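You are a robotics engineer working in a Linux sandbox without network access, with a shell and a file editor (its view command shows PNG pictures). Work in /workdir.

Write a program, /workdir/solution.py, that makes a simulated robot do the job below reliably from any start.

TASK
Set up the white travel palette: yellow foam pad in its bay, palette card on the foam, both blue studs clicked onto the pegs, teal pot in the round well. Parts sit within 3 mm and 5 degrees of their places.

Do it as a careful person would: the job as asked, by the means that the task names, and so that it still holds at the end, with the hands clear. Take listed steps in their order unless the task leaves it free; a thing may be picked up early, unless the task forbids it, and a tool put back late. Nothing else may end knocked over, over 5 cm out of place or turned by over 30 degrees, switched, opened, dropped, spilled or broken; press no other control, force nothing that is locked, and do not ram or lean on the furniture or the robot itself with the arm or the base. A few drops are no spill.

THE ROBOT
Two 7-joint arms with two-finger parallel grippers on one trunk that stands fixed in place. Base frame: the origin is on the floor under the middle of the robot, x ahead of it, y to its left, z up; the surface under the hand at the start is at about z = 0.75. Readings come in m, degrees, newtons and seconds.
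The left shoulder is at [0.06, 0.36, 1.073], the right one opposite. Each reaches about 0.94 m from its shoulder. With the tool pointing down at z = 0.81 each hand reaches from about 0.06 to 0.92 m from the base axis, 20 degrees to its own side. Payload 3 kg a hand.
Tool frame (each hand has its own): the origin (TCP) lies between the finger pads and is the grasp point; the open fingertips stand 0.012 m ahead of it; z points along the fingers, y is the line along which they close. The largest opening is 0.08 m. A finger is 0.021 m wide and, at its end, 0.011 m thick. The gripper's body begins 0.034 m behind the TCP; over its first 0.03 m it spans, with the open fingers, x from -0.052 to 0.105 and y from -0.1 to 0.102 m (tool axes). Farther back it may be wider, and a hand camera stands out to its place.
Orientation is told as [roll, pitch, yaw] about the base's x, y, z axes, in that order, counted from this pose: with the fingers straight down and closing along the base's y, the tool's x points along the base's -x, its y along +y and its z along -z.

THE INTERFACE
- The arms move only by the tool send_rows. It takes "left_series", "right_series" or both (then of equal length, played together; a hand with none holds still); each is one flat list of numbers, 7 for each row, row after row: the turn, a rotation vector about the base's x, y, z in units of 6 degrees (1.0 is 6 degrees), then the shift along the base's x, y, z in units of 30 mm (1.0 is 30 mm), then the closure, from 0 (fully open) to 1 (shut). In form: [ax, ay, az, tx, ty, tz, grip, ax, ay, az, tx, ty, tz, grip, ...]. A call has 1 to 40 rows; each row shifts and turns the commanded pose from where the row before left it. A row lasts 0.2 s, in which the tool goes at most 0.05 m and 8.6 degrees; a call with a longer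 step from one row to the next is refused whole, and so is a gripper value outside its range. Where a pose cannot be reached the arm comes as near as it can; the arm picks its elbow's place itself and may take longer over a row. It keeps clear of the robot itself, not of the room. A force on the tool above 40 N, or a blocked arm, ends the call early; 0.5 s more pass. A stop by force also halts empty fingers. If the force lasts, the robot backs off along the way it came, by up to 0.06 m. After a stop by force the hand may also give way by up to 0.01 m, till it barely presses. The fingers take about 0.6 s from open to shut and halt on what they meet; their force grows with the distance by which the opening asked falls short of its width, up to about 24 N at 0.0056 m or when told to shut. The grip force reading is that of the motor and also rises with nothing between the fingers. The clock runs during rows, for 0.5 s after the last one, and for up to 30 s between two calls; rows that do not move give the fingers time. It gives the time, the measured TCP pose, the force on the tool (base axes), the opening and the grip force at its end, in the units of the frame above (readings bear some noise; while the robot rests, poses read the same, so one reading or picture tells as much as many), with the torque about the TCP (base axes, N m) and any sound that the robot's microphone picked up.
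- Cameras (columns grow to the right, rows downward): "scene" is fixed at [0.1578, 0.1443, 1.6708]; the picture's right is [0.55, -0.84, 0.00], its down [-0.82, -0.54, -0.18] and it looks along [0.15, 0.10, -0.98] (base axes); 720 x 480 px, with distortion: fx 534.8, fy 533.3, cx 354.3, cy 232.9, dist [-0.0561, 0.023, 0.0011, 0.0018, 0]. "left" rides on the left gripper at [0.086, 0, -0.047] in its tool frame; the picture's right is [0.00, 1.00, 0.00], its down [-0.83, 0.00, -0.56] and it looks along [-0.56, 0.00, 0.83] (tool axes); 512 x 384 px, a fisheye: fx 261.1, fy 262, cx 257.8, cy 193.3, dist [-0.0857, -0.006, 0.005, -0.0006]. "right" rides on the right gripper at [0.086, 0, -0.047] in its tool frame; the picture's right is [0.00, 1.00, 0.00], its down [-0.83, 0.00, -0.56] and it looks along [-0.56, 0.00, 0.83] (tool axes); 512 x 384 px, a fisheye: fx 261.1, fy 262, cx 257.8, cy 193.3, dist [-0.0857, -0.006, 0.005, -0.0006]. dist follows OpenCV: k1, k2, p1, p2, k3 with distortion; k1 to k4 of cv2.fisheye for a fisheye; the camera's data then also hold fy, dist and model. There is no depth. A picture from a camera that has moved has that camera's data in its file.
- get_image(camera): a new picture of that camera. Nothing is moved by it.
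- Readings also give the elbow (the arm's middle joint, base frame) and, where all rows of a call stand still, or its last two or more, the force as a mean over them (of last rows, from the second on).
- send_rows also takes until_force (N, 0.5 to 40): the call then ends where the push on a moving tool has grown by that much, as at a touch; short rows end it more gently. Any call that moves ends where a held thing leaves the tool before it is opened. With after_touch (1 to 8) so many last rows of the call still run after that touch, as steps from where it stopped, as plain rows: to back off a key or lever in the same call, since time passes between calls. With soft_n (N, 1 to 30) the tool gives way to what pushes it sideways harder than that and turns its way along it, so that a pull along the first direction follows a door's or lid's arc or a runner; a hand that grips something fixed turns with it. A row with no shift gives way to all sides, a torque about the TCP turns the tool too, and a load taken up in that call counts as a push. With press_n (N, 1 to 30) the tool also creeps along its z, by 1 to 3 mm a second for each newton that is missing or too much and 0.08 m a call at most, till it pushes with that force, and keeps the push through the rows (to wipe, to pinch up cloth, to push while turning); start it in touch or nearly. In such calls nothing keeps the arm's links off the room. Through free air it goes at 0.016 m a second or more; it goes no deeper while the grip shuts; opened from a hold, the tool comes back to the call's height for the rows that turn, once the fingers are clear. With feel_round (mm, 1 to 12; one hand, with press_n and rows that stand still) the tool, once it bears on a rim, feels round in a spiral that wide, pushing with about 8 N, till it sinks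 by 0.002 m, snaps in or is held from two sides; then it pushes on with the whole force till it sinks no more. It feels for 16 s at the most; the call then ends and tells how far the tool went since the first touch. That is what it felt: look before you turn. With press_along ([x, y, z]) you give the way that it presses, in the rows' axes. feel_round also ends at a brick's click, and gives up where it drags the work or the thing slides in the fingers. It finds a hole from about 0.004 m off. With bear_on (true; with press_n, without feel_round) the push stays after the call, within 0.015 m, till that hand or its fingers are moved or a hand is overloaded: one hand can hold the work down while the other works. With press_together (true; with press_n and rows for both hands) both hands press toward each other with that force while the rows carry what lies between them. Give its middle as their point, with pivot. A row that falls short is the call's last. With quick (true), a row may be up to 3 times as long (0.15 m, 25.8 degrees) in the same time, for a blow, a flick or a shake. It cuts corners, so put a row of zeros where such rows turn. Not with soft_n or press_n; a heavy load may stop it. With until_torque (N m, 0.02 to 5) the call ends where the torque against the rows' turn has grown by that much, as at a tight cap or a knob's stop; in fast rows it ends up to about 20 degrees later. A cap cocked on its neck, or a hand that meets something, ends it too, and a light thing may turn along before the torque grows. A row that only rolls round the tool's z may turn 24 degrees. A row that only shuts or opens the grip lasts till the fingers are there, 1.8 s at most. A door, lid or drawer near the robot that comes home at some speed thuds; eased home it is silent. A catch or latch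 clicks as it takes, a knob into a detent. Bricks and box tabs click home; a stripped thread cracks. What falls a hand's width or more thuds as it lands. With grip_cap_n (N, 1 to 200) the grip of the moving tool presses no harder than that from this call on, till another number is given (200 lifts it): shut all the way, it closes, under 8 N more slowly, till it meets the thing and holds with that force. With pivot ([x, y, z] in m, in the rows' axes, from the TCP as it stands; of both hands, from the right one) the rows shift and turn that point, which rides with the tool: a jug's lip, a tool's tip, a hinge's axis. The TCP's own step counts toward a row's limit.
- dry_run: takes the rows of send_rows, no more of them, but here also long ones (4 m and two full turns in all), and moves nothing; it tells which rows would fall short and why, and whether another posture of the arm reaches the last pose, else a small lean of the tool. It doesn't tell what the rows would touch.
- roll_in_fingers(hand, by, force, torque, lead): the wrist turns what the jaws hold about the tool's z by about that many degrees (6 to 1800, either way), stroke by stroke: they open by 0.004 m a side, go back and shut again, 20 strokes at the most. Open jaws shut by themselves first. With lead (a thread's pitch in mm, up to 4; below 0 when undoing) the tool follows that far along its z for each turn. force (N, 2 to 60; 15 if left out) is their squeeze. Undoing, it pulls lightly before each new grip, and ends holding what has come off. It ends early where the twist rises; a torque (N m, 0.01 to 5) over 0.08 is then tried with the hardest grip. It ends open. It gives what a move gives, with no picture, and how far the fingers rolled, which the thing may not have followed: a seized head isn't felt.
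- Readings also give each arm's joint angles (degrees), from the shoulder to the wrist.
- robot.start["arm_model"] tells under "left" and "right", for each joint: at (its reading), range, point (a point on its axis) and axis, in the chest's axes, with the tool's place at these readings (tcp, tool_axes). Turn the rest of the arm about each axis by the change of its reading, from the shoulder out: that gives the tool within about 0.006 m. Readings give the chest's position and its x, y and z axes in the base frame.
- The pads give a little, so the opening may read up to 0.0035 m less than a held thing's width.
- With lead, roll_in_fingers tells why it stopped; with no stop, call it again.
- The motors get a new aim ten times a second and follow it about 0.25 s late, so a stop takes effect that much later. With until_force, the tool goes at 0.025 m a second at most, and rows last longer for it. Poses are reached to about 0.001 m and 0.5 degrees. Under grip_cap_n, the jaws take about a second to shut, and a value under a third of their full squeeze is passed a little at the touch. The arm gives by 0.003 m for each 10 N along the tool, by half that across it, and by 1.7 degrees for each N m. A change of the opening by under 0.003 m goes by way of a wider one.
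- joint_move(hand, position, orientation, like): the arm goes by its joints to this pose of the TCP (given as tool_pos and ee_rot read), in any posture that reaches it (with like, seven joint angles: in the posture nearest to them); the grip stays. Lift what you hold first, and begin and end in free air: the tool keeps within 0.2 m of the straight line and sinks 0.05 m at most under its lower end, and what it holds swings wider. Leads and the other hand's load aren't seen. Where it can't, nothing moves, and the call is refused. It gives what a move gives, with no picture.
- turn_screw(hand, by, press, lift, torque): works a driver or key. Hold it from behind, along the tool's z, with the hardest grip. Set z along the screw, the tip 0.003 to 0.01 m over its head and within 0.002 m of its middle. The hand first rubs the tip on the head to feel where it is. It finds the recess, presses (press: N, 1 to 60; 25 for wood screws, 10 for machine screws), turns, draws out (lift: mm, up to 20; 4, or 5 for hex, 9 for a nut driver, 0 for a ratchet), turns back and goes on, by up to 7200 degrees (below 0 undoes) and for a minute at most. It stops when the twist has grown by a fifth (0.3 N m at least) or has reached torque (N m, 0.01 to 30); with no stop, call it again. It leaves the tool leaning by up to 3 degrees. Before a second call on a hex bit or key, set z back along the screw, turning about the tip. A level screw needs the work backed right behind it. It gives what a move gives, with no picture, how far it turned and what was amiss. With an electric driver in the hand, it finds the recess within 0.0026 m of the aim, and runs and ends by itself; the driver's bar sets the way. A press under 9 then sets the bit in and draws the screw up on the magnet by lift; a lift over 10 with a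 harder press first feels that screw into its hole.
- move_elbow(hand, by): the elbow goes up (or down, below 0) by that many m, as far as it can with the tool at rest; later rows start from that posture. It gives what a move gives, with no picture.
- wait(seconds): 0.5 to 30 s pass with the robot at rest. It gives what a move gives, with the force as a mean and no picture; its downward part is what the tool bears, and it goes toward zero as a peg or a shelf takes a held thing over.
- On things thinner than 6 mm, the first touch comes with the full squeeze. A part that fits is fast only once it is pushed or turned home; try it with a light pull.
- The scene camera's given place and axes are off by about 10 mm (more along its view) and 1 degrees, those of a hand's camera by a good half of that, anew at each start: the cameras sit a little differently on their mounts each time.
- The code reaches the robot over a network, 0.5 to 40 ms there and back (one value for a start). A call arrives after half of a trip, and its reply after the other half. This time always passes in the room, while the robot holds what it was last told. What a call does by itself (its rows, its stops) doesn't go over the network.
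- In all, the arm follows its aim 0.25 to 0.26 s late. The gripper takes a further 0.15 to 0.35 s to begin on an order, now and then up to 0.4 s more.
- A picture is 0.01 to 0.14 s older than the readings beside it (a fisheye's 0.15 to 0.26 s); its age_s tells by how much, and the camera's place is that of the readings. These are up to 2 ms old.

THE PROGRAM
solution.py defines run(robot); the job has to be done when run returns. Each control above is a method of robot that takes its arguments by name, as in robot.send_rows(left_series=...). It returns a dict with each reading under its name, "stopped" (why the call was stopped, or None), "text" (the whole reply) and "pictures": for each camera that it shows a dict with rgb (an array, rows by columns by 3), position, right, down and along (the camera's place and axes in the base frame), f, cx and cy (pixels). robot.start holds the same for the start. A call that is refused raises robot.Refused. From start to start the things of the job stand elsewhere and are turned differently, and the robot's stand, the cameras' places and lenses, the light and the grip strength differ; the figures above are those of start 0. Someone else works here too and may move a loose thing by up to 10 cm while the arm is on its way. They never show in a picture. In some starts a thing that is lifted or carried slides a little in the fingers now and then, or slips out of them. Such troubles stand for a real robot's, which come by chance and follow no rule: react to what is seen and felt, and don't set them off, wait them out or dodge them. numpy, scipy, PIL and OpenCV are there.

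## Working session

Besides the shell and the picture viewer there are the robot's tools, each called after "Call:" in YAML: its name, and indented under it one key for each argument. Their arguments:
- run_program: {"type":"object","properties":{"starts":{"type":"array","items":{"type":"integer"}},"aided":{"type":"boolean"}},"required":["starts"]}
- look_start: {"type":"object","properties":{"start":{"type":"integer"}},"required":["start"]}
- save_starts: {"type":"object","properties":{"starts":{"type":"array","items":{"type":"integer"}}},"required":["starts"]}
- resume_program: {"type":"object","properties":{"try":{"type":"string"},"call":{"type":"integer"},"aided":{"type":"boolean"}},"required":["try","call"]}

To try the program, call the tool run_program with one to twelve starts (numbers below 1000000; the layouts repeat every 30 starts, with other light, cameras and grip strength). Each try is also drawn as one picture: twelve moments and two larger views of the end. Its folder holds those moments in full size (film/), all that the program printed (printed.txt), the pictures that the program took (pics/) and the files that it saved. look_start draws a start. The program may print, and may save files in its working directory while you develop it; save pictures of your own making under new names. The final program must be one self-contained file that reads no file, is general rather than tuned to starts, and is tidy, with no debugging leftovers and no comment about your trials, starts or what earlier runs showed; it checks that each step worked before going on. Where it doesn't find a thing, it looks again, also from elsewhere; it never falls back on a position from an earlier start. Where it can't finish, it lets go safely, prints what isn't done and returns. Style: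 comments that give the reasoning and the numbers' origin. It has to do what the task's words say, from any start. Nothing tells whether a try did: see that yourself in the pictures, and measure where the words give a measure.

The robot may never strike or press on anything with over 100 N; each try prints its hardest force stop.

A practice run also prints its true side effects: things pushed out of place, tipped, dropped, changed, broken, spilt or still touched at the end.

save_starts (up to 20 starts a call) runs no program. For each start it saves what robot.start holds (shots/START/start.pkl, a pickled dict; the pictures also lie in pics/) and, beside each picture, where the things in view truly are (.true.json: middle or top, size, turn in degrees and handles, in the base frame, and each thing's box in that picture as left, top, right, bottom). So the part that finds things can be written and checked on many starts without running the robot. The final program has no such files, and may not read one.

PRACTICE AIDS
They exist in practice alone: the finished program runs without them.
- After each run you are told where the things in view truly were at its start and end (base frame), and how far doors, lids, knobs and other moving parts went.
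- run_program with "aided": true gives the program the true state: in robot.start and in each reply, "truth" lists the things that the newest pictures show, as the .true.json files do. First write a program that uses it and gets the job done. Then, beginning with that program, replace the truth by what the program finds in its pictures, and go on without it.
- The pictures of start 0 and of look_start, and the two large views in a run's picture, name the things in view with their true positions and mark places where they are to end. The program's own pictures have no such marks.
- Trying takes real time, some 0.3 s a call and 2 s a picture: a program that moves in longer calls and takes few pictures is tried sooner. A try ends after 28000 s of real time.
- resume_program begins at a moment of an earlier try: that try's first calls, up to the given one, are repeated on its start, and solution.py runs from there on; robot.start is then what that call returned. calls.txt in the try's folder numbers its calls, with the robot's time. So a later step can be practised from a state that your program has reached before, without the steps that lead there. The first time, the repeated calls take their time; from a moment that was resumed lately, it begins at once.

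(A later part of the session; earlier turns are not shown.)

```bash
cd /workdir && cat src/30_bench.py src/40_grip.py
```

```text
# ---------------------------------------------------------------- the bench

class Stuck(Exception):
    """The job cannot go on."""


class Lost(Exception):
    """A thing is not where it was thought to be, on the bench or in the fingers."""


# Freedoms for the fit: likely errors of a first guess, as three shifts (mm) and three turns.
LYING = (15, 15, 10, 15, 12, 15)        # a sheet may lean on anything
STANDING = (8, 8, 6, 12, 12, 0)
ON_BENCH = (15, 15, 0, 0, 0, 10)
FREEDOM = {FOAM: LYING, CARD: LYING, STUD: STANDING, POT: STANDING, REST: ON_BENCH, LID: ON_BENCH}
HALF_TURN = np.array([0, 0, 0, 0, 0, np.pi])
MOUNT = (8, 8, 12, 1, 1, 1)             # how far the camera may sit from its given place
# True things match 0.8 to 1 (pot and rest, with their fine edges, 0.55 up); clutter under 0.6 (0.25).
LEAST_MATCH = {FOAM: 0.65, CARD: 0.7, STUD: 0.6, POT: 0.42, REST: 0.5, LID: 0.35}


def sure(thing):
    """A tumbled pot shows mostly its wall, whose reflections break up the outline."""
    return thing.match >= (0.3 if thing.kind is POT and thing.tilt > 25 else LEAST_MATCH[thing.kind])


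class Bench:
    """Finds the things on the bench, and keeps what is known of them."""

    def __init__(self, arm, eye):
        self.arm, self.eye = arm, eye
        self.level = BENCH
        self.palette = None
        self.things = []                # all but the palette and what is seated in it
        self.seated = []                # names of the seats that are filled
        self.bare = self.hull = None    # masks of the grid: the bare bench, and all of its top
        self.relief = 0 * GRID[..., 2]  # heights of the models on the cutting mat

    def views(self, wishes, slant=23.0):
        """A picture for each (target, yaw counted from the arm's bearing, distance)."""
        arm, views = self.arm, []
        arm.reset_elbow()
        for target, yaw, distance in wishes:
            pose = viewpoint(target, bearing(target - SHOULDER) + yaw, distance, slant)
            before = arm.aim_p, arm.aim_R
            if pose and not arm.travel(*pose) and arm.stopped:
                arm.travel(*before)     # something is in the way
            elif pose:
                views.append(self.eye.look())
        if not views:
            raise Lost("no view is in reach")
        return views

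    def in_turn(self, wishes):
        """Begin at the end that needs less turning of the wrist."""
        now = twist(self.arm.p, self.arm.R)
        return wishes if abs(wishes[0][1] - now) < abs(wishes[-1][1] - now) else wishes[::-1]

    def find_palette(self, around=None):
        """Look over the bench from one place after another, or round one place from all sides,
        till the palette's whole outline shows: three of its sides also fit on the big wet
        palette. If a sheet lies across it, the best likeness has to do."""
        if around is None:
            wishes = product((0, -90), ((0.55, 0.2), (0.4, 0.25), (0.7, 0.1), (0.55, 0.5), (0.5, -0.1)))
        else:
            wishes = product((0, -90, -170), [around[:2]])
        best, whole = None, len(PALETTE.outline[0])
        for yaw, (x, y) in wishes:
            views = self.views([(np.array([x, y, self.level]), yaw, 0.33)])
            shares = np.fmax(*(plan(views, colour, self.level + PALETTE.height) for colour in ("white", "yellow")))
            for guess in candidates(PALETTE, shares, self.level):
                # Its height is left free, as the camera's mount may not be known yet.
                found = fit(guess, views, (15, 15, 15, 0, 0, 8))
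                on_bench = abs(found.p[2] - self.level) < 0.03
                near = around is None or np.linalg.norm(found.p - around) < 0.16     # a shove is 10 cm at most
                if on_bench and near and found.evidence > (best.evidence if best else 0.4 * whole):
                    best = found
            if best and best.evidence > 0.77 * whole:
                break
        if best is None:
            raise Stuck("the palette is not to be seen")
        return Thing(PALETTE, best.p * FLAT + self.level * UP, best.R)

    def calibrate(self):
        """Fit the palette and the camera's mount together, then feel for the bench's height.

        The views differ in yaw, aim and distance; without that, errors of the mount would
        pass for a shifted or turned palette."""
        for _ in range(3):
            given = self.eye.mount
            guess = self.find_palette()
            close = self.views([(guess.at([u, 0, 0.01]), yaw, distance) for u, yaw, distance in
                                ((0.03, 70, 0.15), (-0.04, 0, 0.13), (0, -80, 0.19), (0.04, -170, 0.13))])
            self.palette = fit(guess, close, ON_BENCH, (24, 24, 12, 6, 3), mount_freedom=MOUNT)
            wide = self.overview(0.1)
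            self.palette = fit(self.palette, close + wide, ON_BENCH, (6, 3, 3), mount_freedom=MOUNT)
            if self.palette.match > 0.85:
                break
            self.eye.mount = given      # it was moved between the views, or it is not the palette
        else:
            raise Stuck("the camera cannot be calibrated on the palette")
        self.eye.balance(close + wide, self.palette.at(oblong(0.26, 0.13, 40)[0]))
        self.orient_palette(close)
        self.survey(wide, close)

        change = self.feel_bench()
        self.level += change
        for thing in self.things + [self.palette]:
            thing.p[2] += change
        self.palette = fit(self.palette, close + wide, ON_BENCH, (12, 6, 3, 3), mount_freedom=MOUNT)

    def feel_bench(self):
        """How far the bench is above its supposed height. Something may have been put on the
        chosen place meanwhile, so an unexpected reading is checked at other places."""
        heights = []
        for spot in islice(self.free_spots(STUD), 3):
            heights.append(self.feel(spot.p, self.easiest(spot)))
            if abs(heights[-1]) < 2 * MM:
                break
            self.bare &= spot.top(GRID, 0.04) < 0
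        if not heights:
            raise Stuck("there is no bare place to feel the bench")
        return min(heights, key=abs)

    def orient_palette(self, views):
        """Its outline is the same either way round; the well's edge tells the ends apart."""
        def well_match(palette):
            well = Thing(WELL, palette.at([WELL_X, 0, PALETTE.height]))
            return fit(well, views, (0.5, 0.5, 0, 0, 0, 0), (3,)).match

        self.palette = max(self.palette, self.palette.moved(HALF_TURN), key=well_match)

    def overview(self, ahead):
        """Three places along the bench, each seen from both sides, since the lamp's glare
        blinds one of the two."""
        targets = [self.palette.p + [ahead, y, 0] for y in (-0.18, 0.05, 0.28)]
        wishes = [(t, -170, 0.32) for t in targets] + [(t + [0.04, 0, 0], 0, 0.32) for t in targets[::-1]]
        return self.views(self.in_turn(wishes), slant=20)

    def survey(self, wide, close):
        """Find all the things anew: in the overview, or else in the close views of the palette."""
        self.bare = plan(wide, "bare", self.level + 0.01) > 0.4
        # The bench top is the hull of its largest bare patch; the floor is wood like the rest.
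        patches = cv2.findContours(np.uint8(grown(self.bare, -5 * MM)), cv2.RETR_EXTERNAL, cv2.CHAIN_APPROX_SIMPLE)[0]
        hull = cv2.convexHull(max(patches, key=cv2.contourArea))
        self.hull = cv2.fillConvexPoly(np.zeros(self.bare.shape, np.uint8), hull, 1) > 0
        lids = [t for t in self.things if t.kind is LID]
        self.things = []
        in_reach = grown(self.hull, 0.05) & (radius(GRID) < 0.92)
        for kind, count in ((FOAM, 1), (CARD, 1), (STUD, 2), (POT, 1)):
            sources = [(wide, 0.0, in_reach), (close, 7 * MM, self.palette.top(GRID, 0.06) > 0)]
            if kind is CARD and self.seated:    # dropped onto the foam, it shows well only from close by
                sources.reverse()
            for source in sources:
                self.find(kind, count, *source)
            if not self.known(FOAM) and kind is FOAM:
                self.find_bleached_foam(wide, in_reach)
        self.find(REST, 1, wide, 0.0, grown(self.hull, 5 * MM))
        lids += candidates(LID, self.shares(LID, wide, 0.0), self.level)
        lids = [fit(guess, wide, ON_BENCH, (16, 12, 8, 5), self.things) for guess in lids]
        self.things += sorted(filter(sure, lids), key=lambda t: t.match)[-1:]
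        self.map_mat(wide)

    def find_bleached_foam(self, wide, region):
        """In strong glare the foam is as white as the card in all of the overview. From close by,
        where the hand shades it, it is yellow again."""
        for sheet in candidates(CARD, np.where(region, self.shares(CARD, wide, 0.0), 0), self.level)[:2]:
            if not self.known(FOAM):
                self.find(FOAM, 1, self.close_views(sheet), 0.0, region)

    def shares(self, kind, views, base):
        """The plan of a kind's colour, for one that lies about `base` above the bench."""
        height = self.level + base + (POT.height if kind is POT else 0.01)
        shares = plan(views, kind.colour, height)
        if kind is CARD:
            # White tells nothing on the palette, except where it hides the foam in the bay.
            shares[self.palette.top(GRID, 4 * MM) > 0] = np.nan
            for foam in self.parts(FOAM, seated=True):
                bay = foam.top(GRID, -2 * MM) > 0
                shares[bay] = 1 - plan(views, FOAM.colour, foam.middle[2])[bay]
        if kind is REST:                # its rails are narrow, unlike the wood of floor and shelves
            shares[grown(grown(shares > 0.5, -18 * MM), 25 * MM)] = 0
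        if kind in (CARD, REST, LID):
            for sheet in self.parts(FOAM) + self.parts(CARD):
                shares[sheet.top(GRID, 3 * MM) > 0] = np.nan
        return shares

    def find(self, kind, count, views, base, region):
        """Add the best things of the kind that the views show in the region, till all are known."""
        if len(self.known(kind)) >= count:
            return
        found = []
        for guess in candidates(kind, np.where(region, self.shares(kind, views, base), 0), self.level):
            if kind is not REST:
                guess = self.rested(guess, [self.palette] + self.seated_parts())
            if kind in (FOAM, CARD):
                guess.p[2] = max(guess.p[2], self.level + 5 * MM)
            reaches = (20, 12, 6, 3, 3) if kind in (FOAM, CARD) or base else (8, 5, 3)
            found.append(self.locate(guess, views, reaches))
        if kind.is_round and sum(map(sure, found)) + len(self.known(kind)) < count:
            found = [t if sure(t) else fit_tumbled(t, views, self.screens(t)) for t in found]
        # Slid along its length till its end is out of sight, a card still matches well.
        for thing in sorted(filter(sure, found), key=lambda t: -t.evidence if kind is CARD else -t.match):
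            # Under glare the foam looks like the card, so nothing may be found twice.
            top = thing.at(UP * kind.height)
            twice = any(np.linalg.norm(t.at(UP * t.kind.height) - top) < (20 if t.kind is kind else 3) * MM
                        for t in self.known(kind) + self.parts(FOAM))
            if not twice and len(self.known(kind)) < count and -5 * MM < thing.middle[2] - self.level < 0.05:
                self.things.append(thing)

    def locate(self, guess, views, reaches=(20, 12, 6, 3, 3)):
        """Fit a loose thing. Of a card on the palette just two edges may show, too few to hold
        a free fit, so that is also tried as lying flat on the rim."""
        screens = self.screens(guess)
        fits = [fit(guess, views, FREEDOM[guess.kind], reaches, screens)]
        if guess.kind is CARD and self.palette.top(guess.p) > 0:
            flat = Thing(CARD, guess.p * FLAT + (self.level + PALETTE.height) * UP, turn(UP, bearing(guess.R[:, 0])))
            fits.append(fit(flat, views, (6, 6, 0, 0, 0, 4), (10, 6, 3, 3), screens))
        return max(fits, key=lambda t: t.evidence)

    def map_mat(self, views):
        """Whatever else is not green on the cutting mat is a model. Those on its front half
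        are up to 37 mm tall, those behind up to 72 mm."""
        green = plan(views, MAT.colour, self.level + 0.01)
        for mat in candidates(MAT, green, self.level)[:1]:
            models = (mat.top(GRID, -12 * MM) > 0) & ~(green > 0.3)
            for thing in self.things + [self.palette]:
                models &= thing.top(GRID, 8 * MM) < 0
            models = grown(grown(models, -5 * MM), 15 * MM)
            self.relief = models * np.where(GRID[..., 0] > mat.p[0], 75 * MM, 40 * MM)
            self.things.append(mat)

    def parts(self, kind, seated=False):
        return [t for t in (self.seated_parts() if seated else self.things) if t.kind is kind]

    def known(self, kind):
        return self.parts(kind) + self.parts(kind, seated=True)

    def screens(self, thing):
        """What may hide the thing's edges."""
        kinds = (FOAM, CARD, STUD, POT, REST, PALETTE) if thing.kind.is_round else (FOAM, CARD)
        things = self.things + [self.palette] + self.parts(STUD, seated=True)
        backdrop = [Thing(BACKDROP, self.palette.p, self.palette.R)] if thing.kind is CARD else []
        return [t for t in things if t.kind in kinds and t is not thing] + backdrop

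    def seat(self, name):
        """The part as it belongs in that seat."""
        return Thing(*SEATS[name]).carried_by(self.palette)

    def seated_parts(self):
        return [self.seat(name) for name in self.seated]

    def palette_stays(self, view):
        """Whether a view from close by still shows white within the palette's outline and darker
        bench outside it. That tells a shove of 1 cm, but it is no measurement."""
        points, normals = PALETTE.outline
        far = np.sum((self.palette.local(view.place) - points) * normals, axis=1) < 0
        inner = self.palette.at(points - 4 * MM * normals + UP * PALETTE.height)
        outer = self.palette.at(points + 7 * MM * normals + np.outer(far, UP * PALETTE.height))
        seen = True
        for ring in (inner, outer):
            seen &= view.shows(ring, view.project(ring))
            for stud in self.parts(STUD, seated=True):
                seen &= ~stud.hides(view.place, ring)
        step = sample(view.layer("white"), view.project(inner)) - sample(view.layer("white"), view.project(outer))
        sides = [seen & (normals @ along(yaw) > 0.5) for yaw in (0, 90, 180, 270)]
        return not any(np.sum(side & (step < 0.15)) > max(np.sum(side) / 3, 2) for side in sides)

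    def follow_palette(self):
        """Measure anew where the palette is; gives the views. Shoved along its length, it still
        matches 0.62 at the old place, so less than 0.75 counts only after a search."""
        for least in (0.75, 0.55, 0.55):
            views = self.views(self.in_turn([(self.palette.at([u, 0, 0.01]), yaw, 0.16)
< truncated lines 276-295 >
...(name):
            seat, was = self.seat(name), name in self.seated
            if seat.kind is FOAM:       # sunk in the bay, a sheet stays as it is
                return was or (yellow > 0.5 and self.sits(seat, views) and self.is_home(seat))
            if seat.kind is CARD:
                return yellow < 0.3 if was else covered and bool(self.parts(FOAM, seated=True))
            return self.sits(seat, views) and ((was and not popped) or self.is_home(seat))

        self.seated = list(filter(filled, SEATS))
        for part in self.seated_parts():
            self.things = [t for t in self.things if t.kind is not part.kind or np.linalg.norm(t.p - part.p) > 0.015]
        return views

    def foam_shows(self, points, views):
        """Whether any of the views has yellow at these points, counted from the middle of the card's seat."""
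        points = self.seat("card on the foam").at(points)
        return np.max([sample(view.layer("yellow"), view.project(points)) for view in views], axis=0) > 0.65

    def sits(self, seat, views):
        """Whether the part shows in that seat. The task allows 3 mm and 5 degrees; the pictures
        are good to 0.5 mm and 1 degree. Sunk in the bay, the foam shows less of its outline."""
        is_foam = seat.kind is FOAM
        part = fit(seat, views, (3, 3, 2, 2, 2, 3) if is_foam else (2, 2, 2, 0, 0, 0), (6, 3, 3))
        error = part.inside(seat)
        in_place = np.linalg.norm(error.p * FLAT) < 2.5 * MM and abs(bearing(error.R[:, 0])) < 4 and error.p[2] < 4 * MM
        return in_place and part.match >= (0.5 if is_foam else LEAST_MATCH[seat.kind])

    def is_home(self, part):
        """Heights show poorly, so they are felt, to 0.5 mm. With an edge on the rim, the foam's
        middle stands 3.2 mm too high. A stud pops off at a pull of just 3 N, as when the fingers
        let go of it, and then stands 1 mm high; the touch is firm enough to click it on again."""
        force = {FOAM: 3, STUD: 8}.get(part.kind)
        return not force or abs(self.feel(part.at(UP * part.kind.height), self.easiest(part), force)) < MM

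    def feel(self, point, R, force=3):
        """Touch down with the fingertips at the point; how far above it they met something.
        They come from above the tallest loose thing, at 6 mm a second, as the bench is hard."""
        arm = self.arm
        arm.jaws(4 * MM)
        arm.travel(point * FLAT + (self.level + POT.height + TIP + 0.012) * UP, R)
        arm.touch(point + (TIP - 0.02) * UP - arm.p, force, step=1.2 * MM)
        height = arm.p[2] - TIP - point[2]
        arm.rise(0.04)
        arm.jaws(OPEN)
        return height

    def close_views(self, thing):
        return self.views(self.in_turn([(thing.middle, yaw, 0.15) for yaw in (50, -70, -180)]))

    def close_up(self, thing):
        """The thing as three close views show it now."""
        self.things.remove(thing)
        views = self.close_views(thing)
        screens, supports = self.screens(thing), self.everything()
        found = self.locate(thing, views)
        if thing.kind is STUD or (thing.kind is POT and (found.match < 0.6 or found.tilt > 25)):
            found = fit_tumbled(found if sure(found) else thing, views, screens)
        if found.tilt < 40:
            # What it rests on gives its height and slope better than the pictures do, if they agree.
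            resting = self.rested(found, supports)
            check = fit(resting, views, (3, 3, 2, 0, 0, 0 if thing.kind.is_round else 2), (6, 3, 3), screens)
            rise = check.inside(resting).p[2]
            if check.match > found.match - 0.08 and abs(rise) < 2.2 * MM:
                found = Thing(thing.kind, check.at(-rise * UP), check.R, check.match)
        if not sure(found):
            raise Lost
        self.things.append(found)
        return found

    def rested(self, thing, supports):
        """The thing at the same place, lying on the supports: on that face of their convex
        hull which is under its middle."""
        kind = thing.kind
        points = lattice(kind.length, kind.width, 1.5 * MM)
        points = points[kind.covers(points[:, 0], points[:, 1], 0.01 * MM)] @ thing.R.T
        points[:, 2] = self.top(thing.p + points, supports)
        faces = ConvexHull(np.vstack([points, -UP])).equations
        *normal, offset = min(faces[faces[:, 2] > 0.2], key=lambda face: -face[3] / face[2])
        tip = Rot.align_vectors([normal], [thing.R[:, 2]])[0].as_matrix()
        return Thing(kind, thing.p * FLAT - offset / normal[2] * UP, tip @ thing.R, thing.match)

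    def everything(self, but=None):
        return [t for t in self.things + [self.palette] + self.seated_parts() if t is not but]

    def top(self, points, things, margin=0.0):
        """The height of the bench, or of the things on it, at the points."""
        return np.maximum(np.max([t.top(points, margin) for t in things], axis=0), self.level)

    def clearance(self, points, but=None, margin=1.5 * MM):
        """How far the lowest of the points (last axis but one) is above all that is known."""
        top = np.maximum(self.top(points, self.everything(but), margin), self.level + self.relief[cell_of(points)])
        return np.min(points[..., 2] - top, axis=-1)

    def amid(self, points):
        """Whether the points lie within the span of the things, and so cannot be off the bench's edge."""
        span = np.vstack([t.at(t.kind.outline[0]) for t in self.everything()])[:, :2]
        return np.all((points[..., :2] > span.min(axis=0)) & (points[..., :2] < span.max(axis=0)))

    def easiest(self, spot):
        """Upright tool axes that close across the spot, the way round that suits the wrist."""
        middle = bearing(spot.p - SHOULDER) - 45
        return upright(middle + wrap(bearing(spot.R[:, 0]) - middle, 180))

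    def free_spots(self, kind):
        """Bare places in easy reach with room for such a part and the fingers beside it,
        the nearest to the palette first."""
        part = lattice(kind.length + 0.03, kind.width + 0.03, 4 * MM)
        hand = hand_points(kind.width + 0.024, kind.width)
        cells = GRID[::6, ::6][self.bare[::6, ::6]] + self.level * UP
        cells = cells[(radius(cells) > 0.34) & (radius(cells) < 0.765)]
        for cell in sorted(cells, key=lambda c: np.linalg.norm(c - self.palette.p)):
            for yaw in (90, 0, 60, 120, 30, 150):
                spot = Thing(kind, cell, turn(UP, yaw))
                room = np.vstack([spot.at(part), Thing(None, cell + TIP * UP, self.easiest(spot)).at(hand)])
                floor = room[room[:, 2] < self.level + MM]
                is_bare = np.mean(self.bare[cell_of(floor)]) > 0.97 and self.amid(floor)
                if is_bare and self.clearance(room, margin=4 * MM) > -0.1 * MM:
                    yield spot
                    break


# ---------------------------------------------------------------- choosing a grip

def body_points():
    """The gripper's body in the tool frame: its face, the wall behind, the box on that wall,
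    and the camera's lowest edges. They lie close enough for a peg not to slip between them."""
    wall, box = turn([0, 1, 0], 90), lattice(0.024, 0.04, 8 * MM)
    camera = [(x * MM, y * MM, z * MM) for x, z in ((80, -58), (99, -46), (118, -70)) for y in range(-20, 21, 8)]
    return np.vstack([lattice(0.06, 0.204, 8.5 * MM) - 0.034 * UP,
                      lattice(0.016, 0.204, 8.5 * MM) @ wall - [0.03, 0, 0.05],
                      box - [0.04, 0, 0.04], box @ wall - [0.052, 0, 0.052], camera])


BODY = body_points()


def hand_points(opening, width):
    """The gripper's underside in the tool frame, with the fingers anywhere between the two gaps."""
    across = np.linspace(-FINGER / 2, FINGER / 2, 5)
    profile = [(y, TIP) for y in np.linspace(width / 2 + 1.5 * MM, opening / 2 + 11 * MM, 6)]
    profile += [(opening / 2 + y * MM, z * MM) for y, z in ((15, 2), (20, -8), (26, -20))]
    return np.vstack([[(x, side * y, z) for x in across for side in (-1, 1) for y, z in profile], BODY])


# The bite is how far the fingertips reach below a part's top: (wanted, least) in mm. The foam
# and the stud stand out past the tips, to enter the bay and to go home on the peg first; the
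# pot is held above the 8.5 mm that sink into the well.
BITE = {FOAM: (4.5, 2.5), CARD: (2.0, 0.45), STUD: (11.5, 6), POT: (16, 9)}
PAD = 17.5 * MM                         # the pads' length
# With the tips on the bench, the hand can pitch this far before its camera or its back touches.
PITCH = (-28, 44)


def pitch_of(up):
    """The hand's pitch, camera upward, at which this direction of the tool frame is vertical."""
    return np.degrees(np.arctan2(up[0], -up[2]))


def sheet_grips(thing):
    """Ways to pinch a sheet across its width: cost, TCP, tool axes, the direction in which the
    grip can be made shallower, its bite, and the most bite at which both edges are on the pads."""
    kind = thing.kind
    for frame in (thing.R, thing.R @ turn(UP, 180)):
        level_roll = -np.degrees(np.arctan2(frame[2, 1], frame[2, 2]))
        level_pitch = np.degrees(np.arcsin(frame[2, 0]))
        for roll, pitch in product({level_roll, *range(-15, 16, 3)}, {level_pitch, *range(-35, 36, 5)}):
            rolled = frame @ turn([1, 0, 0], roll)
            R = rolled @ turn([0, 1, 0], pitch) @ DOWN
            spread = kind.width * abs(np.sin(np.radians(roll)))     # between the two edges, along the pads
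            corner = FINGER / 2 * abs(np.sin(np.radians(pitch)))
            bite = BITE[kind][0] * MM
            p = thing.at(UP * kind.height) - rolled[:, 2] * (spread / 2 + bite - TIP * np.cos(np.radians(pitch)))
            most = PAD + corner - spread + (0.5 if kind is FOAM else -1.5) * MM
            for s in np.arange(-44, 45, 4) * MM if slope(R[:, 2]) < 37 else ():
                cost = abs(s) / 0.03 + abs(roll) / 5 + abs(pitch) / 8
                yield cost, p + s * frame[:, 0], R, rolled[:, 2], bite + corner, most


def cup_grips(thing):
    """The same for a round part, pinched across its axis. One that has tumbled is best taken
    with the hand pitched toward its axis, so that pitching back stands it up."""
    kind, axis = thing.kind, thing.R[:, 2]
    level = unit(np.cross(UP + [1e-6, 0, 0], axis))
    bite = BITE[kind][0] * MM
    # A part on its side touches the pads only along its middle, so the tips go deeper.
    beyond = bite - kind.height / 2 + 7 * MM * np.hypot(*axis[:2])
    for closing in (turn(axis, yaw) @ level for yaw in np.arange(0, 360, 7.5)):
        up = unit(UP - closing * closing[2])
        for pitch in range(PITCH[0], PITCH[1] + 1, 4) if abs(closing[2]) < 0.2 else ():
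            R = turn(closing, pitch) @ np.c_[np.cross(up, closing), closing, -up]
            aslant = pitch_of(axis @ R)
            cost = abs(aslant) / 8 + abs(aslant - np.clip(aslant, *PITCH)) / 4 + abs(closing[2]) * 5
            for s in (0, -3 * MM, 3 * MM, -5 * MM, 5 * MM):
                yield cost + abs(s) / 0.004, thing.middle + R @ [s, 0, beyond - TIP], R, up, bite, bite + MM


def choose_grip(bench, thing, failed):
    """The best way to pinch the thing: (tool pose, opening), or None.

    Square grips at the middle come first. Where the fingers have no room for that or the arm
    no reach, the grip may move along the part, pitch about the closing line, or roll. Last
    come grips with too little bite: they miss a sheet half sunk in the bay, but push it in."""
    kind = thing.kind
    best, best_cost = None, np.inf
    grips = cup_grips(thing) if kind.is_round else sheet_grips(thing)
    for base, p, R, up, bite, most in sorted(grips, key=lambda grip: grip[0]):
        if base >= best_cost:
            break
        for gap in (6 * MM, 3 * MM) if reachable(p, R, SWUNG) else ():
            opening = kind.width + 2 * gap
            hand = p + hand_points(opening, kind.width * (1 if kind.is_round else abs(R[:, 1] @ thing.R[:, 1]))) @ R.T
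            way_in = np.vstack([hand - back * R[:, 2] for back in (0, 0.006, 0.014, 0.025)])
            lift = max(-bench.clearance(way_in, but=thing), 0) / up[2]
            tool = Thing(None, p + lift * up, R)
            cost = (base + 3 * lift / bite + 8 * (bite - lift < BITE[kind][1] * MM) + 0.5 * (gap < 4 * MM)
                    + slope(R[:, 2]) / 40 + awkwardness(tool))
            for old in failed:          # a grip like one that failed is likely to fail too
                cost += 3 * ramp(np.linalg.norm(tool.p - old.p) / 0.012 + np.linalg.norm(R - old.R) / 0.3, 1.5, 0)
            if cost < best_cost and (3 if kind.is_round else -1.2) * MM < bite - lift < most:
                best, best_cost = (tool, opening), cost
    return best


def choose_drag(bench, thing):
    """How to draw a sheet to where the fingers have room beside it: the tool pose that presses
    on it, and the stroke. The card follows only 0.6 of that, so the tips start at its trailing side."""
    kind = thing.kind
    level = Thing(kind, thing.p * FLAT + bench.level * UP, turn(UP, bearing(thing.R[:, 0])))
    square = bench.easiest(level.moved(HALF_TURN / 2))
    leans = [leaning(thing.p, square, lean) for lean in (0, 10, 20, 30)]
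    R = next((R for R in leans if stretch(thing.p - 0.05 * R[:, 2], R) < 0.68), leans[-1])
    face, hand = lattice(kind.length, kind.width, 5 * MM), hand_points(0.02, 0.02)[:, None]
    face_now = thing.at(face)[:, None]
    room = level.at(np.vstack([face, lattice(0.04, kind.width + 0.04, 4 * MM)]))[:, None]
    flat = thing.middle[2] - bench.level < kind.height / 2 + 2 * MM

    def way(shift):
        start = np.clip(-shift @ thing.R, [-0.03, -0.012, 0], [0.03, 0.012, 0]) * flat
        press = Thing(None, thing.at(start + UP * kind.height) - TIP * R[:, 2], R)
        stroke = shift / (0.6 if kind is CARD else 0.9)
        in_the_way = np.mean([bench.clearance(face_now + share * shift, thing, 0) < -1.5 * MM
                              for share in np.linspace(0.1, 1, 7)])
        in_the_end = np.mean(bench.clearance(room + shift, thing) < -0.1 * MM)
        bumps = np.mean([bench.clearance(press.at(hand) + share * stroke, thing) < -5 * MM for share in (0, 0.5, 1)])
        able = bench.amid(room[:, 0] + shift) and reachable(press.p + stroke, R)
        cost = 100 * in_the_way + 30 * in_the_end + 300 * bumps + 100 * (not able) + np.linalg.norm(shift) / 0.1
        return cost, press, stroke

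    # What a sheet is propped on may come along, and that must stay within 5 cm of its place.
    distances = (0.015, 0.03, 0.05, 0.08) if flat else (0.015,)
    ways = (way(distance * along(yaw)) for distance in distances for yaw in range(0, 360, 15))
    return min(ways, key=lambda w: w[0])[1:]


def awkwardness(tool):
    """A cost for poses near the ends of the elbow's and the last joint's ranges."""
    reach = stretch(tool.p, tool.R)
    return abs(twist(tool.p, tool.R) + 45) / 400 + ramp(reach, 0.69, 0.706) + 3 * ramp(reach, 0.24, SWUNG)
```

```bash
cd /workdir && sed -n 270,300p src/30_bench.py; cat src/50_job.py
```

```text
    def follow_palette(self):
        """Measure anew where the palette is; gives the views. Shoved along its length, it still
        matches 0.62 at the old place, so less than 0.75 counts only after a search."""
        for least in (0.75, 0.55, 0.55):
            views = self.views(self.in_turn([(self.palette.at([u, 0, 0.01]), yaw, 0.16)
                                             for u, yaw in ((0.02, 50), (-0.02, -50), (0, -170))]))
            found = fit(self.palette, views, ON_BENCH, (12, 6, 3, 3), self.things + self.seated_parts())
            if found.match > least:
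                self.palette = found
                return views
            old, self.palette = self.palette, self.find_palette(self.palette.p)
            if old.R[:, 0] @ self.palette.R[:, 0] < 0:      # a shove does not turn it half round
                self.palette = self.palette.moved(HALF_TURN)
        raise Stuck("the palette cannot be made out")

    def inspect(self):
        """Look where the palette is now and which parts are seated in it; gives the views."""
        views = self.follow_palette()
        popped, self.arm.popped = self.arm.popped, False
        yellow = np.mean(self.foam_shows(lattice(0.106, 0.046, 5 * MM), views))
        # White on white, the seated card has no edges. But if it is 2.5 mm or 3 degrees off its
        # place, it bares the foam on a line drawn 2.5 mm inside its outline.
        covered = np.sum(self.foam_shows(oblong(CARD.length - 5 * MM, CARD.width - 5 * MM)[0], views)) < 3

        def filled(name):
            seat, was = self.seat(name), name in self.seated
            if seat.kind is FOAM:       # sunk in the bay, a sheet stays as it is
                return was or (yellow > 0.5 and self.sits(seat, views) and self.is_home(seat))
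            if seat.kind is CARD:
                return yellow < 0.3 if was else covered and bool(self.parts(FOAM, seated=True))


# ---------------------------------------------------------------- the job

SQUEEZE = {FOAM: 12, CARD: 10, STUD: 200, POT: 18}      # N; the stud must stand the push onto its peg
# How far a part may have slid or turned in the fingers, as a freedom for the fit.
# One picture cannot tell a small part's shift from its distance, and it is its weight that makes it slide.
IN_HAND = {FOAM: (8, 1, 3, 4, 6, 1), CARD: (8, 1, 3, 4, 6, 1), STUD: (0, 0, 5, 0, 0, 0), POT: (0, 0, 5, 0, 0, 0)}
# How far the fingertips may reach below a part's underside (mm) when it is seated. They stay on
# the rim: a sheet falls the rest of the way, and lands true only from close above.
OVERHANG = {FOAM: 3, CARD: 3, STUD: -0.5, POT: -10}


class Job:
    def __init__(self, robot):
        self.arm = Arm(robot)
        self.eye = Eye(robot, self.arm)
        self.bench = Bench(self.arm, self.eye)
        self.failed = []                # tool poses of grips that came to nothing
        self.doubted = np.zeros(3)      # where the palette was when it last seemed to have moved

    @property
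    def tool(self):
        return Thing(None, self.arm.p, self.arm.R)

    def missing(self):
        return [name for name in SEATS if name not in self.bench.seated]

    def loose_parts(self):
        """Those known that would do for the next step, the nearest first."""
        return sorted(self.bench.parts(SEATS[self.missing()[0]][0]), key=lambda t: radius(t.p))

    def work(self):
        """Always do the first step that the palette shows to be open, so whatever goes wrong
        on the way is met by looking again."""
        self.bench.calibrate()
        for _ in range(30):
            try:
                self.advance(self.missing()[0])
            except Lost:
                self.let_go()
                self.search()
            if not self.missing():
                return
        raise Stuck("the parts do not stay in their places")

    def search(self):
        """Look at everything anew; while the next part does not show, also from other places."""
        for ahead in (0.1, 0.2, 0.0):
            close = self.bench.inspect()
            self.bench.survey(self.bench.overview(ahead), close)
            if not self.missing() or self.loose_parts():
                return
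        raise Stuck("the next part is not to be found")

    def advance(self, name):
        """Pick up the part for that seat and put it there, or down again for a better grip."""
        if not self.loose_parts():
            raise Lost
        thing = self.bench.close_up(self.loose_parts()[0])
        grip = choose_grip(self.bench, thing, self.failed)
        misses = sum(np.linalg.norm(f.p - thing.p) < 0.07 for f in self.failed)
        if not thing.kind.is_round and (grip is None or misses > 3):
            self.failed.clear()
            self.drag(thing)
            raise Lost
        if grip is None:
            raise Stuck(f"there is no way to grip the {thing.kind.name}")
        self.pick(thing, *grip)
        if not self.ready_to_seat() or (thing.kind.is_round and thing.tilt > 12):
            self.set_down()
        elif self.place(name):
            self.bench.inspect()
        else:
            self.set_down()
            raise Lost

    def pick(self, thing, grip, opening):
        """Pinch the thing and lift it."""
        arm, kind = self.arm, thing.kind
        tried = any(np.linalg.norm(f.p - grip.p) < 0.02 for f in self.failed)
        self.failed.append(grip)
        arm.jaws(opening)
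        if not arm.travel(*held_off(grip.at(-0.025 * UP), grip.R, min(stretch(grip.p, grip.R), BENT))):
            raise Lost
        # It may have been moved while the arm was on its way. This one picture can err, so it
        # does not speak twice against the same place.
        freedom = 4, 4, 0, 0, 0, 0 if kind.is_round else 3
        again = fit(thing, [self.eye.look()], freedom, (10, 6, 3, 3), self.bench.screens(thing))
        plain = thing.tilt < 25 and (kind is not CARD or self.bench.palette.top(thing.p) < 0)
        if plain and not tried and (again.match < 0.4 or np.linalg.norm(again.p - thing.p) > 4 * MM):
            raise Lost
        self.pinch(thing, grip, opening)
        arm.held = thing.inside(self.tool)
        middle = arm.held.middle * [1, 0, 1]                # the fingers centre it
        if kind.is_round:                                   # and square it
            arm.held.R = turn([0, -1, 0], pitch_of(arm.held.R[:, 2])) @ DOWN
        arm.held.p += middle - arm.held.middle
        self.bench.things.remove(thing)
        self.check_hold()
        arm.rise(0.018, step=0.008)
        self.measure(self.look(), IN_HAND[kind])
        self.failed.clear()

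    def pinch(self, thing, grip, opening):
        """Close the fingers on the thing. Now and then a tip rides over the card's thin edge,
        so they first go just 4 mm past its width: if they get there, it has not been swept
        aside and they can try again. A leaning card is better swept off its prop."""
        arm, kind = self.arm, thing.kind
        wary = kind is CARD and abs(grip.R[:, 1] @ thing.R[:, 2]) < np.sin(np.radians(6))
        cap = SQUEEZE[kind]
        for _ in range(4):
            self.reach_down(thing, grip, opening)
            caught = not wary or (arm.jaws(kind.width - 4 * MM, grip_cap_n=cap) and arm.width > kind.width - 1.5 * MM)
            if caught and arm.jaws(0, grip_cap_n=cap):
                return
            arm.jaws(opening)
            arm.move(arm.aim_p - 5 * MM * arm.aim_R[:, 2])
        raise Lost

    def reach_down(self, thing, grip, opening):
        """Bring the open fingers down beside the thing, by touch, in case they land on something."""
        arm, kind = self.arm, thing.kind
        near = grip.at(-(BITE[kind][0] + 2.5) * MM * UP)
        if arm.touch(near - arm.p) or not arm.settle(near, grip.R, 0.8 * MM):
            raise Lost
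        # The card is 0.6 mm thin; where it lies on something, the tips have to rest on that too.
        if kind is CARD and self.bench.clearance(grip.at(hand_points(opening, kind.width)), but=thing) < 0.5 * MM:
            arm.touch(grip.at(2.5 * MM * UP) - arm.p, step=1.5 * MM)
        elif not arm.touch(grip.p - arm.p):
            arm.settle(grip.p, grip.R, 0.7 * MM)
        if grip.local(arm.p)[2] < -2.5 * MM:
            raise Lost

    def drag(self, thing):
        """Where a sheet cannot be pinched as it lies, press two fingertips on it and draw it into the open."""
        arm = self.arm
        press, stroke = choose_drag(self.bench, thing)
        arm.jaws(0.02)
        if arm.travel(press.at(-0.025 * UP), press.R) and arm.touch(press.p - arm.p - 0.01 * UP):
            arm.move(arm.aim_p + stroke, step=4 * MM, press_n=3)
            arm.aim_p = arm.p

    def check_hold(self):
        """The opening reads up to 3.5 mm under a held thing's width, less still if it is held aslant."""
        arm = self.arm
        least = arm.held.kind.width * abs(arm.held.R[1, 1]) - 5 * MM
        if not least < arm.width < arm.held.kind.width + 3 * MM or "left the tool" in str(arm.stopped):
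            raise Lost

    def look(self):
        self.check_hold()
        return self.eye.look()

    def measure(self, view, freedom):
        """See how the part sits in the fingers. Where it was gripped is known better than one
        picture tells (0.5 mm and 2 degrees for a sheet, twice that for a small part), so only
        a clear change counts."""
        part, view.load = view.load, None
        slides = (0, 7 * MM, 14 * MM) if part.kind.is_round else (0,)
        guesses = [Thing(part.kind, part.p - slide * UP, part.R) for slide in slides]
        found = max((fit(guess, [view], freedom) for guess in guesses), key=lambda t: t.match)
        if found.match > {CARD: 0.15, POT: 0.3}.get(part.kind, 0.5):
            pinch = part.local(view.tool.p) * [1, 0, 0] + UP * part.kind.height / 2
            shift = part.local(found.at(pinch)) - pinch
            askew = Rot.from_matrix(part.R.T @ found.R).as_rotvec()
            doubt = 2 if part.kind.is_round else 1
            shift *= abs(shift) > doubt * np.array([0.9, 0.9, 1.2]) * MM
            R = part.R @ Rot.from_rotvec(askew * (abs(askew) > doubt * np.radians(2.5))).as_matrix()
            part = Thing(part.kind, part.at(pinch + shift) - R @ pinch, R)
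        self.arm.held, view.load = part.inside(view.tool), part

    def tool_for(self, goal):
        """The tool pose that puts the held part at the goal, but with the closing line level,
        so that neither finger touches down early, and pitched no more than the hand can."""
        held = self.arm.held
        pitch = np.clip(pitch_of(held.R[:, 2]), *PITCH)
        R = upright(bearing((goal.R @ held.R.T)[:, 1]) - 90) @ turn([0, 1, 0], pitch)
        return Thing(None, goal.middle - R @ held.middle, R)

    def underside(self):
        """Points on the held part and under the hand, in the tool frame."""
        kind = self.arm.held.kind
        face = np.vstack([lattice(kind.length, kind.width, 5 * MM), kind.outline[0]])
        face = face[kind.covers(face[:, 0], face[:, 1], MM)]
        part = self.arm.held.at(np.vstack([face, face + UP * kind.height]))
        return np.vstack([part, hand_points(kind.width, kind.width)])

    def ready_to_seat(self):
        """Whether the part is held square enough, and close enough to the tips."""
        held = self.arm.held
        overhang = -held.local(hand_points(held.kind.width, held.kind.width))[:, 2].min()
        return overhang < OVERHANG[held.kind] * MM and abs(held.R[1, 2]) < np.sin(np.radians(4))

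    def best_way(self, goal):
        """Of the turns that leave the goal the same, the one that suits the arm and has room;
        with its cost, which is over 5 if none does."""
        def cost(turned):
            tool = self.tool_for(turned)
            hand = tool.at(hand_points(goal.kind.width + 8 * MM, goal.kind.width))
            hand[:, 2] += max(self.bench.level - hand[:, 2].min(), 0)
            room = self.bench.clearance(hand) if goal.kind.is_round else 1
            swing = abs(yaw_and_lean(tool.p, tool.R)[0] - yaw_and_lean(self.arm.p, self.arm.R)[0])
            return 10 * (not reachable(tool.p, tool.R, 0.2)) + awkwardness(tool) + 6 * ramp(room, MM, -MM) + swing / 600

        yaws = range(0, 360, 15 if goal.kind.is_round else 180)
        ways = [Thing(goal.kind, goal.p, goal.R @ turn(UP, yaw)) for yaw in yaws]
        return min(((way, cost(way)) for way in ways), key=lambda pair: pair[1])

    def carry(self, tool):
        """Take the part over to above that tool pose: low, and round the things on the bench
        rather than over them, so that it comes to no harm if it slips out."""
        arm, bench, load = self.arm, self.bench, self.underside()

        def heights(via):
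            """For each pose on the way, the lowest at which the TCP could pass there."""
            way = [(arm.p, arm.R)] + arm.route(via + [(tool.p, tool.R)], 0.015)
            return -bench.clearance(np.array([p * FLAT + load @ R.T for p, R in way]), margin=8 * MM)

        floor = bench.level - (load @ tool.R.T)[:, 2].min()
        direct = arm.path(tool.p, tool.R, 0.015)
        aside = unit(np.cross(UP, tool.p - arm.p))
        detours = [(p + shift * aside, R)
                   for p, R in direct[2:-2:len(direct) // 4 + 1] for shift in np.arange(-0.12, 0.13, 0.04)]
        vias = [[]] + [[(p, R)] for p, R in detours if reachable(p, R, 0.24, 0.69) and bench.amid(p)]
        via = min(vias, key=lambda via: np.sum(1 + ((heights(via) - floor) / 0.01) ** 2))
        # The pot is the tallest loose thing, and someone may have put it in the way.
        least = floor + (STUD if arm.held.kind is POT else POT).height + 6 * MM
        height = max(heights(via).max() + 9 * MM, least, tool.p[2] + 0.012)
        arm.travel(tool.p * FLAT + height * UP, tool.R, height, 0.03, via)
        self.check_hold()

    def set_down(self):
        """Lay the part on a bare place of the bench, or failing that, on what is under it.
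        A round part that is put down aslant tips onto its nearest face."""
        arm, bench = self.arm, self.bench
        spots = (spot for spot, cost in map(self.best_way, bench.free_spots(arm.held.kind)) if cost < 5)
        for spot in islice(spots, 2):
            self.carry(self.tool_for(spot))
            self.measure(self.look(), IN_HAND[spot.kind])
            if self.lower() < 4 * MM:
                break
            bench.bare &= spot.top(GRID, 0.02) < 0          # something may have been put there
        else:
            self.lower()
        self.check_hold()
        bench.things.append(arm.held.carried_by(self.tool))
        self.let_go()

    def lower(self):
        """Lower the part till it touches; gives how far above the bench that was."""
        def gap():
            return self.tool.at(self.underside())[:, 2].min() - self.bench.level

        self.arm.touch(-(gap() + 4 * MM) * UP)
        return gap()

    def hover(self, seat):
        """Bring the held part over its seat and see whether it has slid; False if the palette
        seems to have been moved. If it was doubted before at this very place, it has not."""
        kind, palette = seat.kind, self.bench.palette
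        # The card stops short, so that its end shows against the foam rather than the white rim.
        self.carry(self.tool_for(seat).moved([-8 * MM * (kind is CARD), 0, 0, 0, 0, 0]))
        view = self.look()
        self.measure(view, (8, 0, 0, 0, 0, 0) if kind is CARD else IN_HAND[kind])
        if self.bench.palette_stays(view) or np.linalg.norm(palette.p - self.doubted) < 3 * MM:
            return True
        self.doubted = palette.p
        return False

    def place(self, name):
        """Put the held part in its place in the palette and let go; False if it is still held."""
        seat, _ = self.best_way(self.bench.seat(name))
        if not self.hover(seat):
            return False
        # A stud finds its peg from about 1 mm off, and most doubt lies along the tool's x.
        # The first miss may also come from a part that has slid, which the next picture shows.
        for offset in ((0, 0), (0, 0), (1, 0), (-1, 0), (0, 1), (0, -1), (2, 0), (-2, 0)):
            tool = self.tool_for(seat)
            tool.p += 1.4 * MM * (tool.R[:, :2] @ offset) * FLAT
            if self.push_in(tool) if seat.kind.is_round else self.lay_in(tool):
                self.bench.things.append(self.arm.held.carried_by(self.tool))
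                self.let_go()
                return True
            self.arm.rise(6 * MM)
            self.measure(self.look(), IN_HAND[seat.kind])
        return False

    def lay_in(self, tool):
        """The bay is only 2.4 mm wider than the foam, and the arm wanders by 1 mm on its way down,
        so the last correction comes at the very place of letting go."""
        tips = tool.at(hand_points(self.arm.held.kind.width, self.arm.held.kind.width))[:, 2].min()
        rim = self.bench.palette.at(UP * PALETTE.height)[2]
        goal = tool.p + max(rim + 1.2 * MM - tips, MM) * UP
        self.arm.touch(goal + 4 * MM * UP - self.arm.p)
        self.arm.settle(goal + 4 * MM * UP, tool.R, 0.8 * MM)
        self.arm.touch(goal - self.arm.p)
        self.arm.settle(goal, tool.R, 0.4 * MM)
        self.check_hold()
        return True

    def push_in(self, tool):
        """Line a round part up over its peg or well and lower it; True if it went home.
        One that stands on the peg's top or the well's rim is 8 mm too high."""
        arm, kind = self.arm, self.arm.held.kind
        above = tool.p + 10.5 * MM * UP
        arm.touch(above - arm.p)
        arm.settle(above, tool.R, 0.4 * MM)
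        self.check_hold()
        # The stud snaps home at 4 N and slides in the fingers at 21 N.
        arm.touch((tool.p[2] - 7 * MM - arm.p[2]) * UP, 3 if kind is POT else 8, step=1.5 * MM)
        self.check_hold()
        return "snap" in arm.heard or arm.p[2] < tool.p[2] + 4.5 * MM

    def let_go(self):
        """Open a little, so as not to sweep anything aside, draw back, and open fully."""
        arm = self.arm
        if arm.held:
            arm.jaws(arm.held.kind.width + 8 * MM)
            arm.held = None
        least = stretch(arm.aim_p, arm.aim_R) - 3 * MM
        arm.move(*held_off(arm.aim_p - 0.03 * arm.aim_R[:, 2], arm.aim_R, least), step=0.012)
        arm.closure = 0.0
        arm.move(*held_off(arm.aim_p * FLAT + max(arm.aim_p[2], CRUISE) * UP, arm.aim_R, BENT))


def run(robot):
    park_right_arm(robot)
    job = Job(robot)
    try:
        job.work()
    except Exception as trouble:        # whatever the cause, nothing may be left in the fingers
        print(f"Not done: {', '.join(job.missing())}. Reason: {trouble!r}")
        if job.arm.held:
            job.lower()
        job.let_go()
    job.arm.rise(0.12)                  # the hand ends well clear of the work
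```

```bash
cd /workdir && sed -n 1,215p src/20_sight.py
```

```text
# ---------------------------------------------------------------- shapes

def oblong(length, width, count=14):
    """Points round a rectangle, and their outward normals."""
    points, normals = [], []
    for n, across, reach in (((0, 1), length, width), ((0, -1), length, width),
                             ((1, 0), width, length), ((-1, 0), width, length)):
        steps = np.linspace(-0.44, 0.44, round(count * np.sqrt(across / width)))
        points += [(n[0] * reach / 2 + n[1] * s * across, n[1] * reach / 2 + n[0] * s * across, 0) for s in steps]
        normals += [(*n, 0)] * len(steps)
    return np.array(points, float), np.array(normals, float)


def circle(diameter, count=40):
    normals = np.array([along(a) for a in np.arange(count) * 360 / count])
    return normals * diameter / 2, normals


def lattice(length, width, spacing):
    """Points that cover a rectangle out to its edges."""
    x, y = np.meshgrid(*(np.linspace(-s / 2, s / 2, int(np.ceil(s / spacing)) + 1) for s in (length, width)))
    return np.c_[x.ravel(), y.ravel(), 0 * x.ravel()]


def crossing(eye, points, height):
    """Where the rays from the eye to the points reach that height: x, y and the share of the way."""
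    share = (height - eye[2]) / np.minimum(points[..., 2] - eye[2], -1e-6)
    return (*(eye[k] + share * (points[..., k] - eye[k]) for k in (0, 1)), share)


class Kind:
    """An upright box or cylinder of one colour; its frame lies in the middle of its underside."""

    def __init__(self, name, colour, length, width, height, is_round=False):
        self.name, self.colour, self.is_round = name, colour, is_round
        self.length, self.width, self.height = length * MM, width * MM, height * MM
        self.outline = circle(self.width) if is_round else oblong(self.length, self.width)

    def covers(self, x, y, margin=0.0):
        if self.is_round:
            return np.hypot(x, y) < self.width / 2 + margin
        return (abs(x) < self.length / 2 + margin) & (abs(y) < self.width / 2 + margin)

    def top(self, x, y, margin):
        """Its height as an obstacle."""
        return np.where(self.covers(x, y, margin), self.height, -np.inf)

    def hides(self, eye, points):
        """Whether it lies between the eye and the points."""
        hidden = False
        for height in np.linspace(self.height, 0, 4 if self.is_round else 1):
            x, y, share = crossing(eye, points, height)
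            hidden = hidden | ((share < 1) & self.covers(x, y, 3 * MM))
        return hidden

    def edges(self, eye):
        """Colours that end at an edge, its points, its normals and, unless it is level, its
        direction, as seen from `eye`. Under the lamp a box's sides look as dark as the
        bench, so it ends at its top."""
        points, normals = self.outline
        yield (self.colour,), points + UP * self.height, normals


class Palette(Kind):
    def top(self, x, y, margin):
        top = super().top(x, y, margin)
        top = np.where(BAY.covers(x - BAY_X, y, -margin), BAY_FLOOR, top)
        top = np.where(WELL.covers(x - WELL_X, y, -margin), WELL_FLOOR, top)
        return np.where(np.min([np.hypot(x - u, y) for u in PEG_X], axis=0) < 3 * MM + margin, PEG_TOP, top)


class Backdrop(Kind):
    def hides(self, eye, points):
        """The palette as it hides the card's edges: white on white has none, whether the card
        lies before or behind it. Over the foam in the bay they show, short of the dark gap round it."""
        x, y, _ = crossing(eye, points, self.height)
        white = self.covers(x, y, 2 * MM) | self.covers(*crossing(eye, points, 0)[:2], 2 * MM)
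        return white & ~BAY.covers(x - BAY_X, y, -2.5 * MM)


class Well(Kind):
    def edges(self, eye):
        """A hole: the light side of its edge is the outer one."""
        points, normals = self.outline
        yield ("white",), points, -normals


class Foam(Kind):
    def edges(self, eye):
        """Under the lamp its side may look light or dark, so a side in view counts only from close
        by, in the hand's shadow, where it is yellow down to its foot. Glare may turn the top white."""
        points, normals = self.outline
        far = np.sum((eye - points) * normals, axis=1) < 0.015 * eye[2]
        yield ("yellow", "white"), points[far] + UP * self.height, normals[far]
        if eye[2] < 0.11:
            yield ("yellow",), points[~far] + UP * MM, normals[~far]    # the edge is rounded by 1 mm


class Card(Kind):
    def edges(self, eye):
        """In glare the foam is hardly darker than a card that lies on it, but still yellower."""
        points, normals = self.outline
        yield ("white", "not yellow"), points + UP * self.height, normals


class Cup(Kind):
    """A cylinder with an opening in one end, in any attitude."""

    def __init__(self, name, colours, width, height, inset, bore, open_end):
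        super().__init__(name, colours[0], width, width, height, True)
        self.colours, self.inset, self.bore, self.open_end = colours, inset * MM, bore * MM, open_end

    def edges(self, eye):
        """Its outline: the rims where just one of their two faces is in view, and the wall
        between them. Rounded rims make it look smaller by the inset."""
        points, normals = circle(self.width - 2 * self.inset)
        eye = eye - UP * self.height / 2
        wall = np.sum((eye - points) * normals, axis=1) > 0
        for end in (-1, 1):
            edge = wall != (end * eye[2] > self.height / 2)
            rim = points + UP * (self.height + end * (self.height - self.inset)) / 2
            yield self.colours, rim[edge], normals[edge] + end * UP
        heights = np.linspace(0, self.height, int(self.height * np.sin(np.radians(slope(unit(eye)))) / 0.002))[1:-1]
        for flank in np.flatnonzero(wall != np.roll(wall, 1)):
            yield self.colours, points[flank] + np.outer(heights, UP), normals[flank] + 0 * heights[:, None], UP
        if self.open_end * unit(eye - self.open_end * UP * self.height / 2)[2] > 0.15:
            points, normals = circle(self.bore, int(self.bore / MM) + 10)
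            yield ("light", "dark"), points + UP * self.height * (self.open_end > 0), -normals


class Pot(Kind):
    def edges(self, eye):
        """While it stands, its glossy wall mirrors the bench, and only the lip shows clean edges."""
        points, normals = self.outline
        far = normals @ unit(eye) < 0.1
        yield ("teal",), points[far] + UP * self.height, normals[far]
        yield ("white",), points - 2.6 * MM * normals + UP * self.height, -normals


class Rest(Kind):
    """The wooden pad rest: two rails 8 mm wide, 72 mm apart, and a bar between them."""

    def covers(self, x, y, margin=0.0):
        rail = abs(abs(y) - 36 * MM) < 4 * MM + margin
        return super().covers(x, y, margin) & (rail | (abs(x) < 8 * MM + margin))

    def edges(self, eye):
        points, normals = oblong(self.length, 8 * MM, 4)
        for side in (-1, 1):
            rail = points + [0, side * 36 * MM, self.height]
            far = np.sum((eye - rail) * normals, axis=1) < 0
            yield ("wood",), rail[far], normals[far]


class Lid(Kind):
    def top(self, x, y, margin):
        """A tray with a 3 mm floor and wall; its faint colour places it only to about 2 mm."""
        margin += 2 * MM
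        return np.where(self.covers(x, y, -3 * MM - margin), 3 * MM, super().top(x, y, margin))


# Sizes in mm, measured in calibrated close views; the palette's heights also by touch.
PALETTE = Palette("palette", "white", 204, 74, 14.5)
BACKDROP = Backdrop("palette", "white", 204, 74, 14.5)
BAY = Kind("bay", "white", 118, 57.4, 0)
WELL = Well("well", "white", 34.6, 34.6, 0, True)
FOAM = Foam("foam pad", "yellow", 115, 55, 6)
CARD = Card("card", "white", 114, 54, 0.6)
STUD = Cup("stud", ("blue",), 24, 14, inset=0.55, bore=6.6, open_end=-1)
POT = Pot("pot", "teal", 32, 32, 30, True)
TUMBLED_POT = Cup("pot", ("teal", "dark"), 32, 30, inset=0.5, bore=26.8, open_end=1)
REST = Rest("pad rest", "wood", 124, 80, 14)
LID = Lid("lid", "olive", 308, 212, 12)
MAT = Kind("cutting mat", "green", 270, 200, 3)

# In the palette's frame, whose x points toward the well; SEATS tells where each part's underside belongs.
BAY_X, WELL_X, PEG_X = -22.3 * MM, 78.7 * MM, (-86.8 * MM, 42.2 * MM)
BAY_FLOOR, WELL_FLOOR, PEG_TOP = 8 * MM, 6 * MM, 23 * MM
SEATS = {
    "foam pad in its bay": (FOAM, (BAY_X, 0, BAY_FLOOR)),
    "card on the foam": (CARD, (BAY_X, 0, BAY_FLOOR + FOAM.height)),
    "stud on the outer peg": (STUD, (PEG_X[0], 0, 15 * MM)),
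    "stud on the inner peg": (STUD, (PEG_X[1], 0, 15 * MM)),
    "pot in the well": (POT, (WELL_X, 0, WELL_FLOOR)),
}


class Thing:
    """A kind at a pose, or without a kind, a bare pose. `match` is the share of its outline that
    the pictures bore out; `evidence` also grows with how much of it was in sight."""

    def __init__(self, kind, p, R=np.eye(3), match=0.0):
        self.kind, self.p, self.R = kind, np.array(p, float), R
        self.match, self.evidence = match, 0.0

    def at(self, points):
        return np.asarray(points) @ self.R.T + self.p

    def local(self, points):
        return (points - self.p) @ self.R

    def moved(self, change):
        """Shifted (m) and turned (radians) in its own frame."""
        return Thing(self.kind, self.at(change[:3]), self.R @ Rot.from_rotvec(change[3:6]).as_matrix())

    def upside_down(self):
        return self.moved([0, 0, self.kind.height, np.pi, 0, 0])

    def inside(self, frame):
        """The same thing, given in another thing's frame."""
        return Thing(self.kind, frame.local(self.p), frame.R.T @ self.R, self.match)

    def carried_by(self, frame):
        """The reverse of `inside`."""
```

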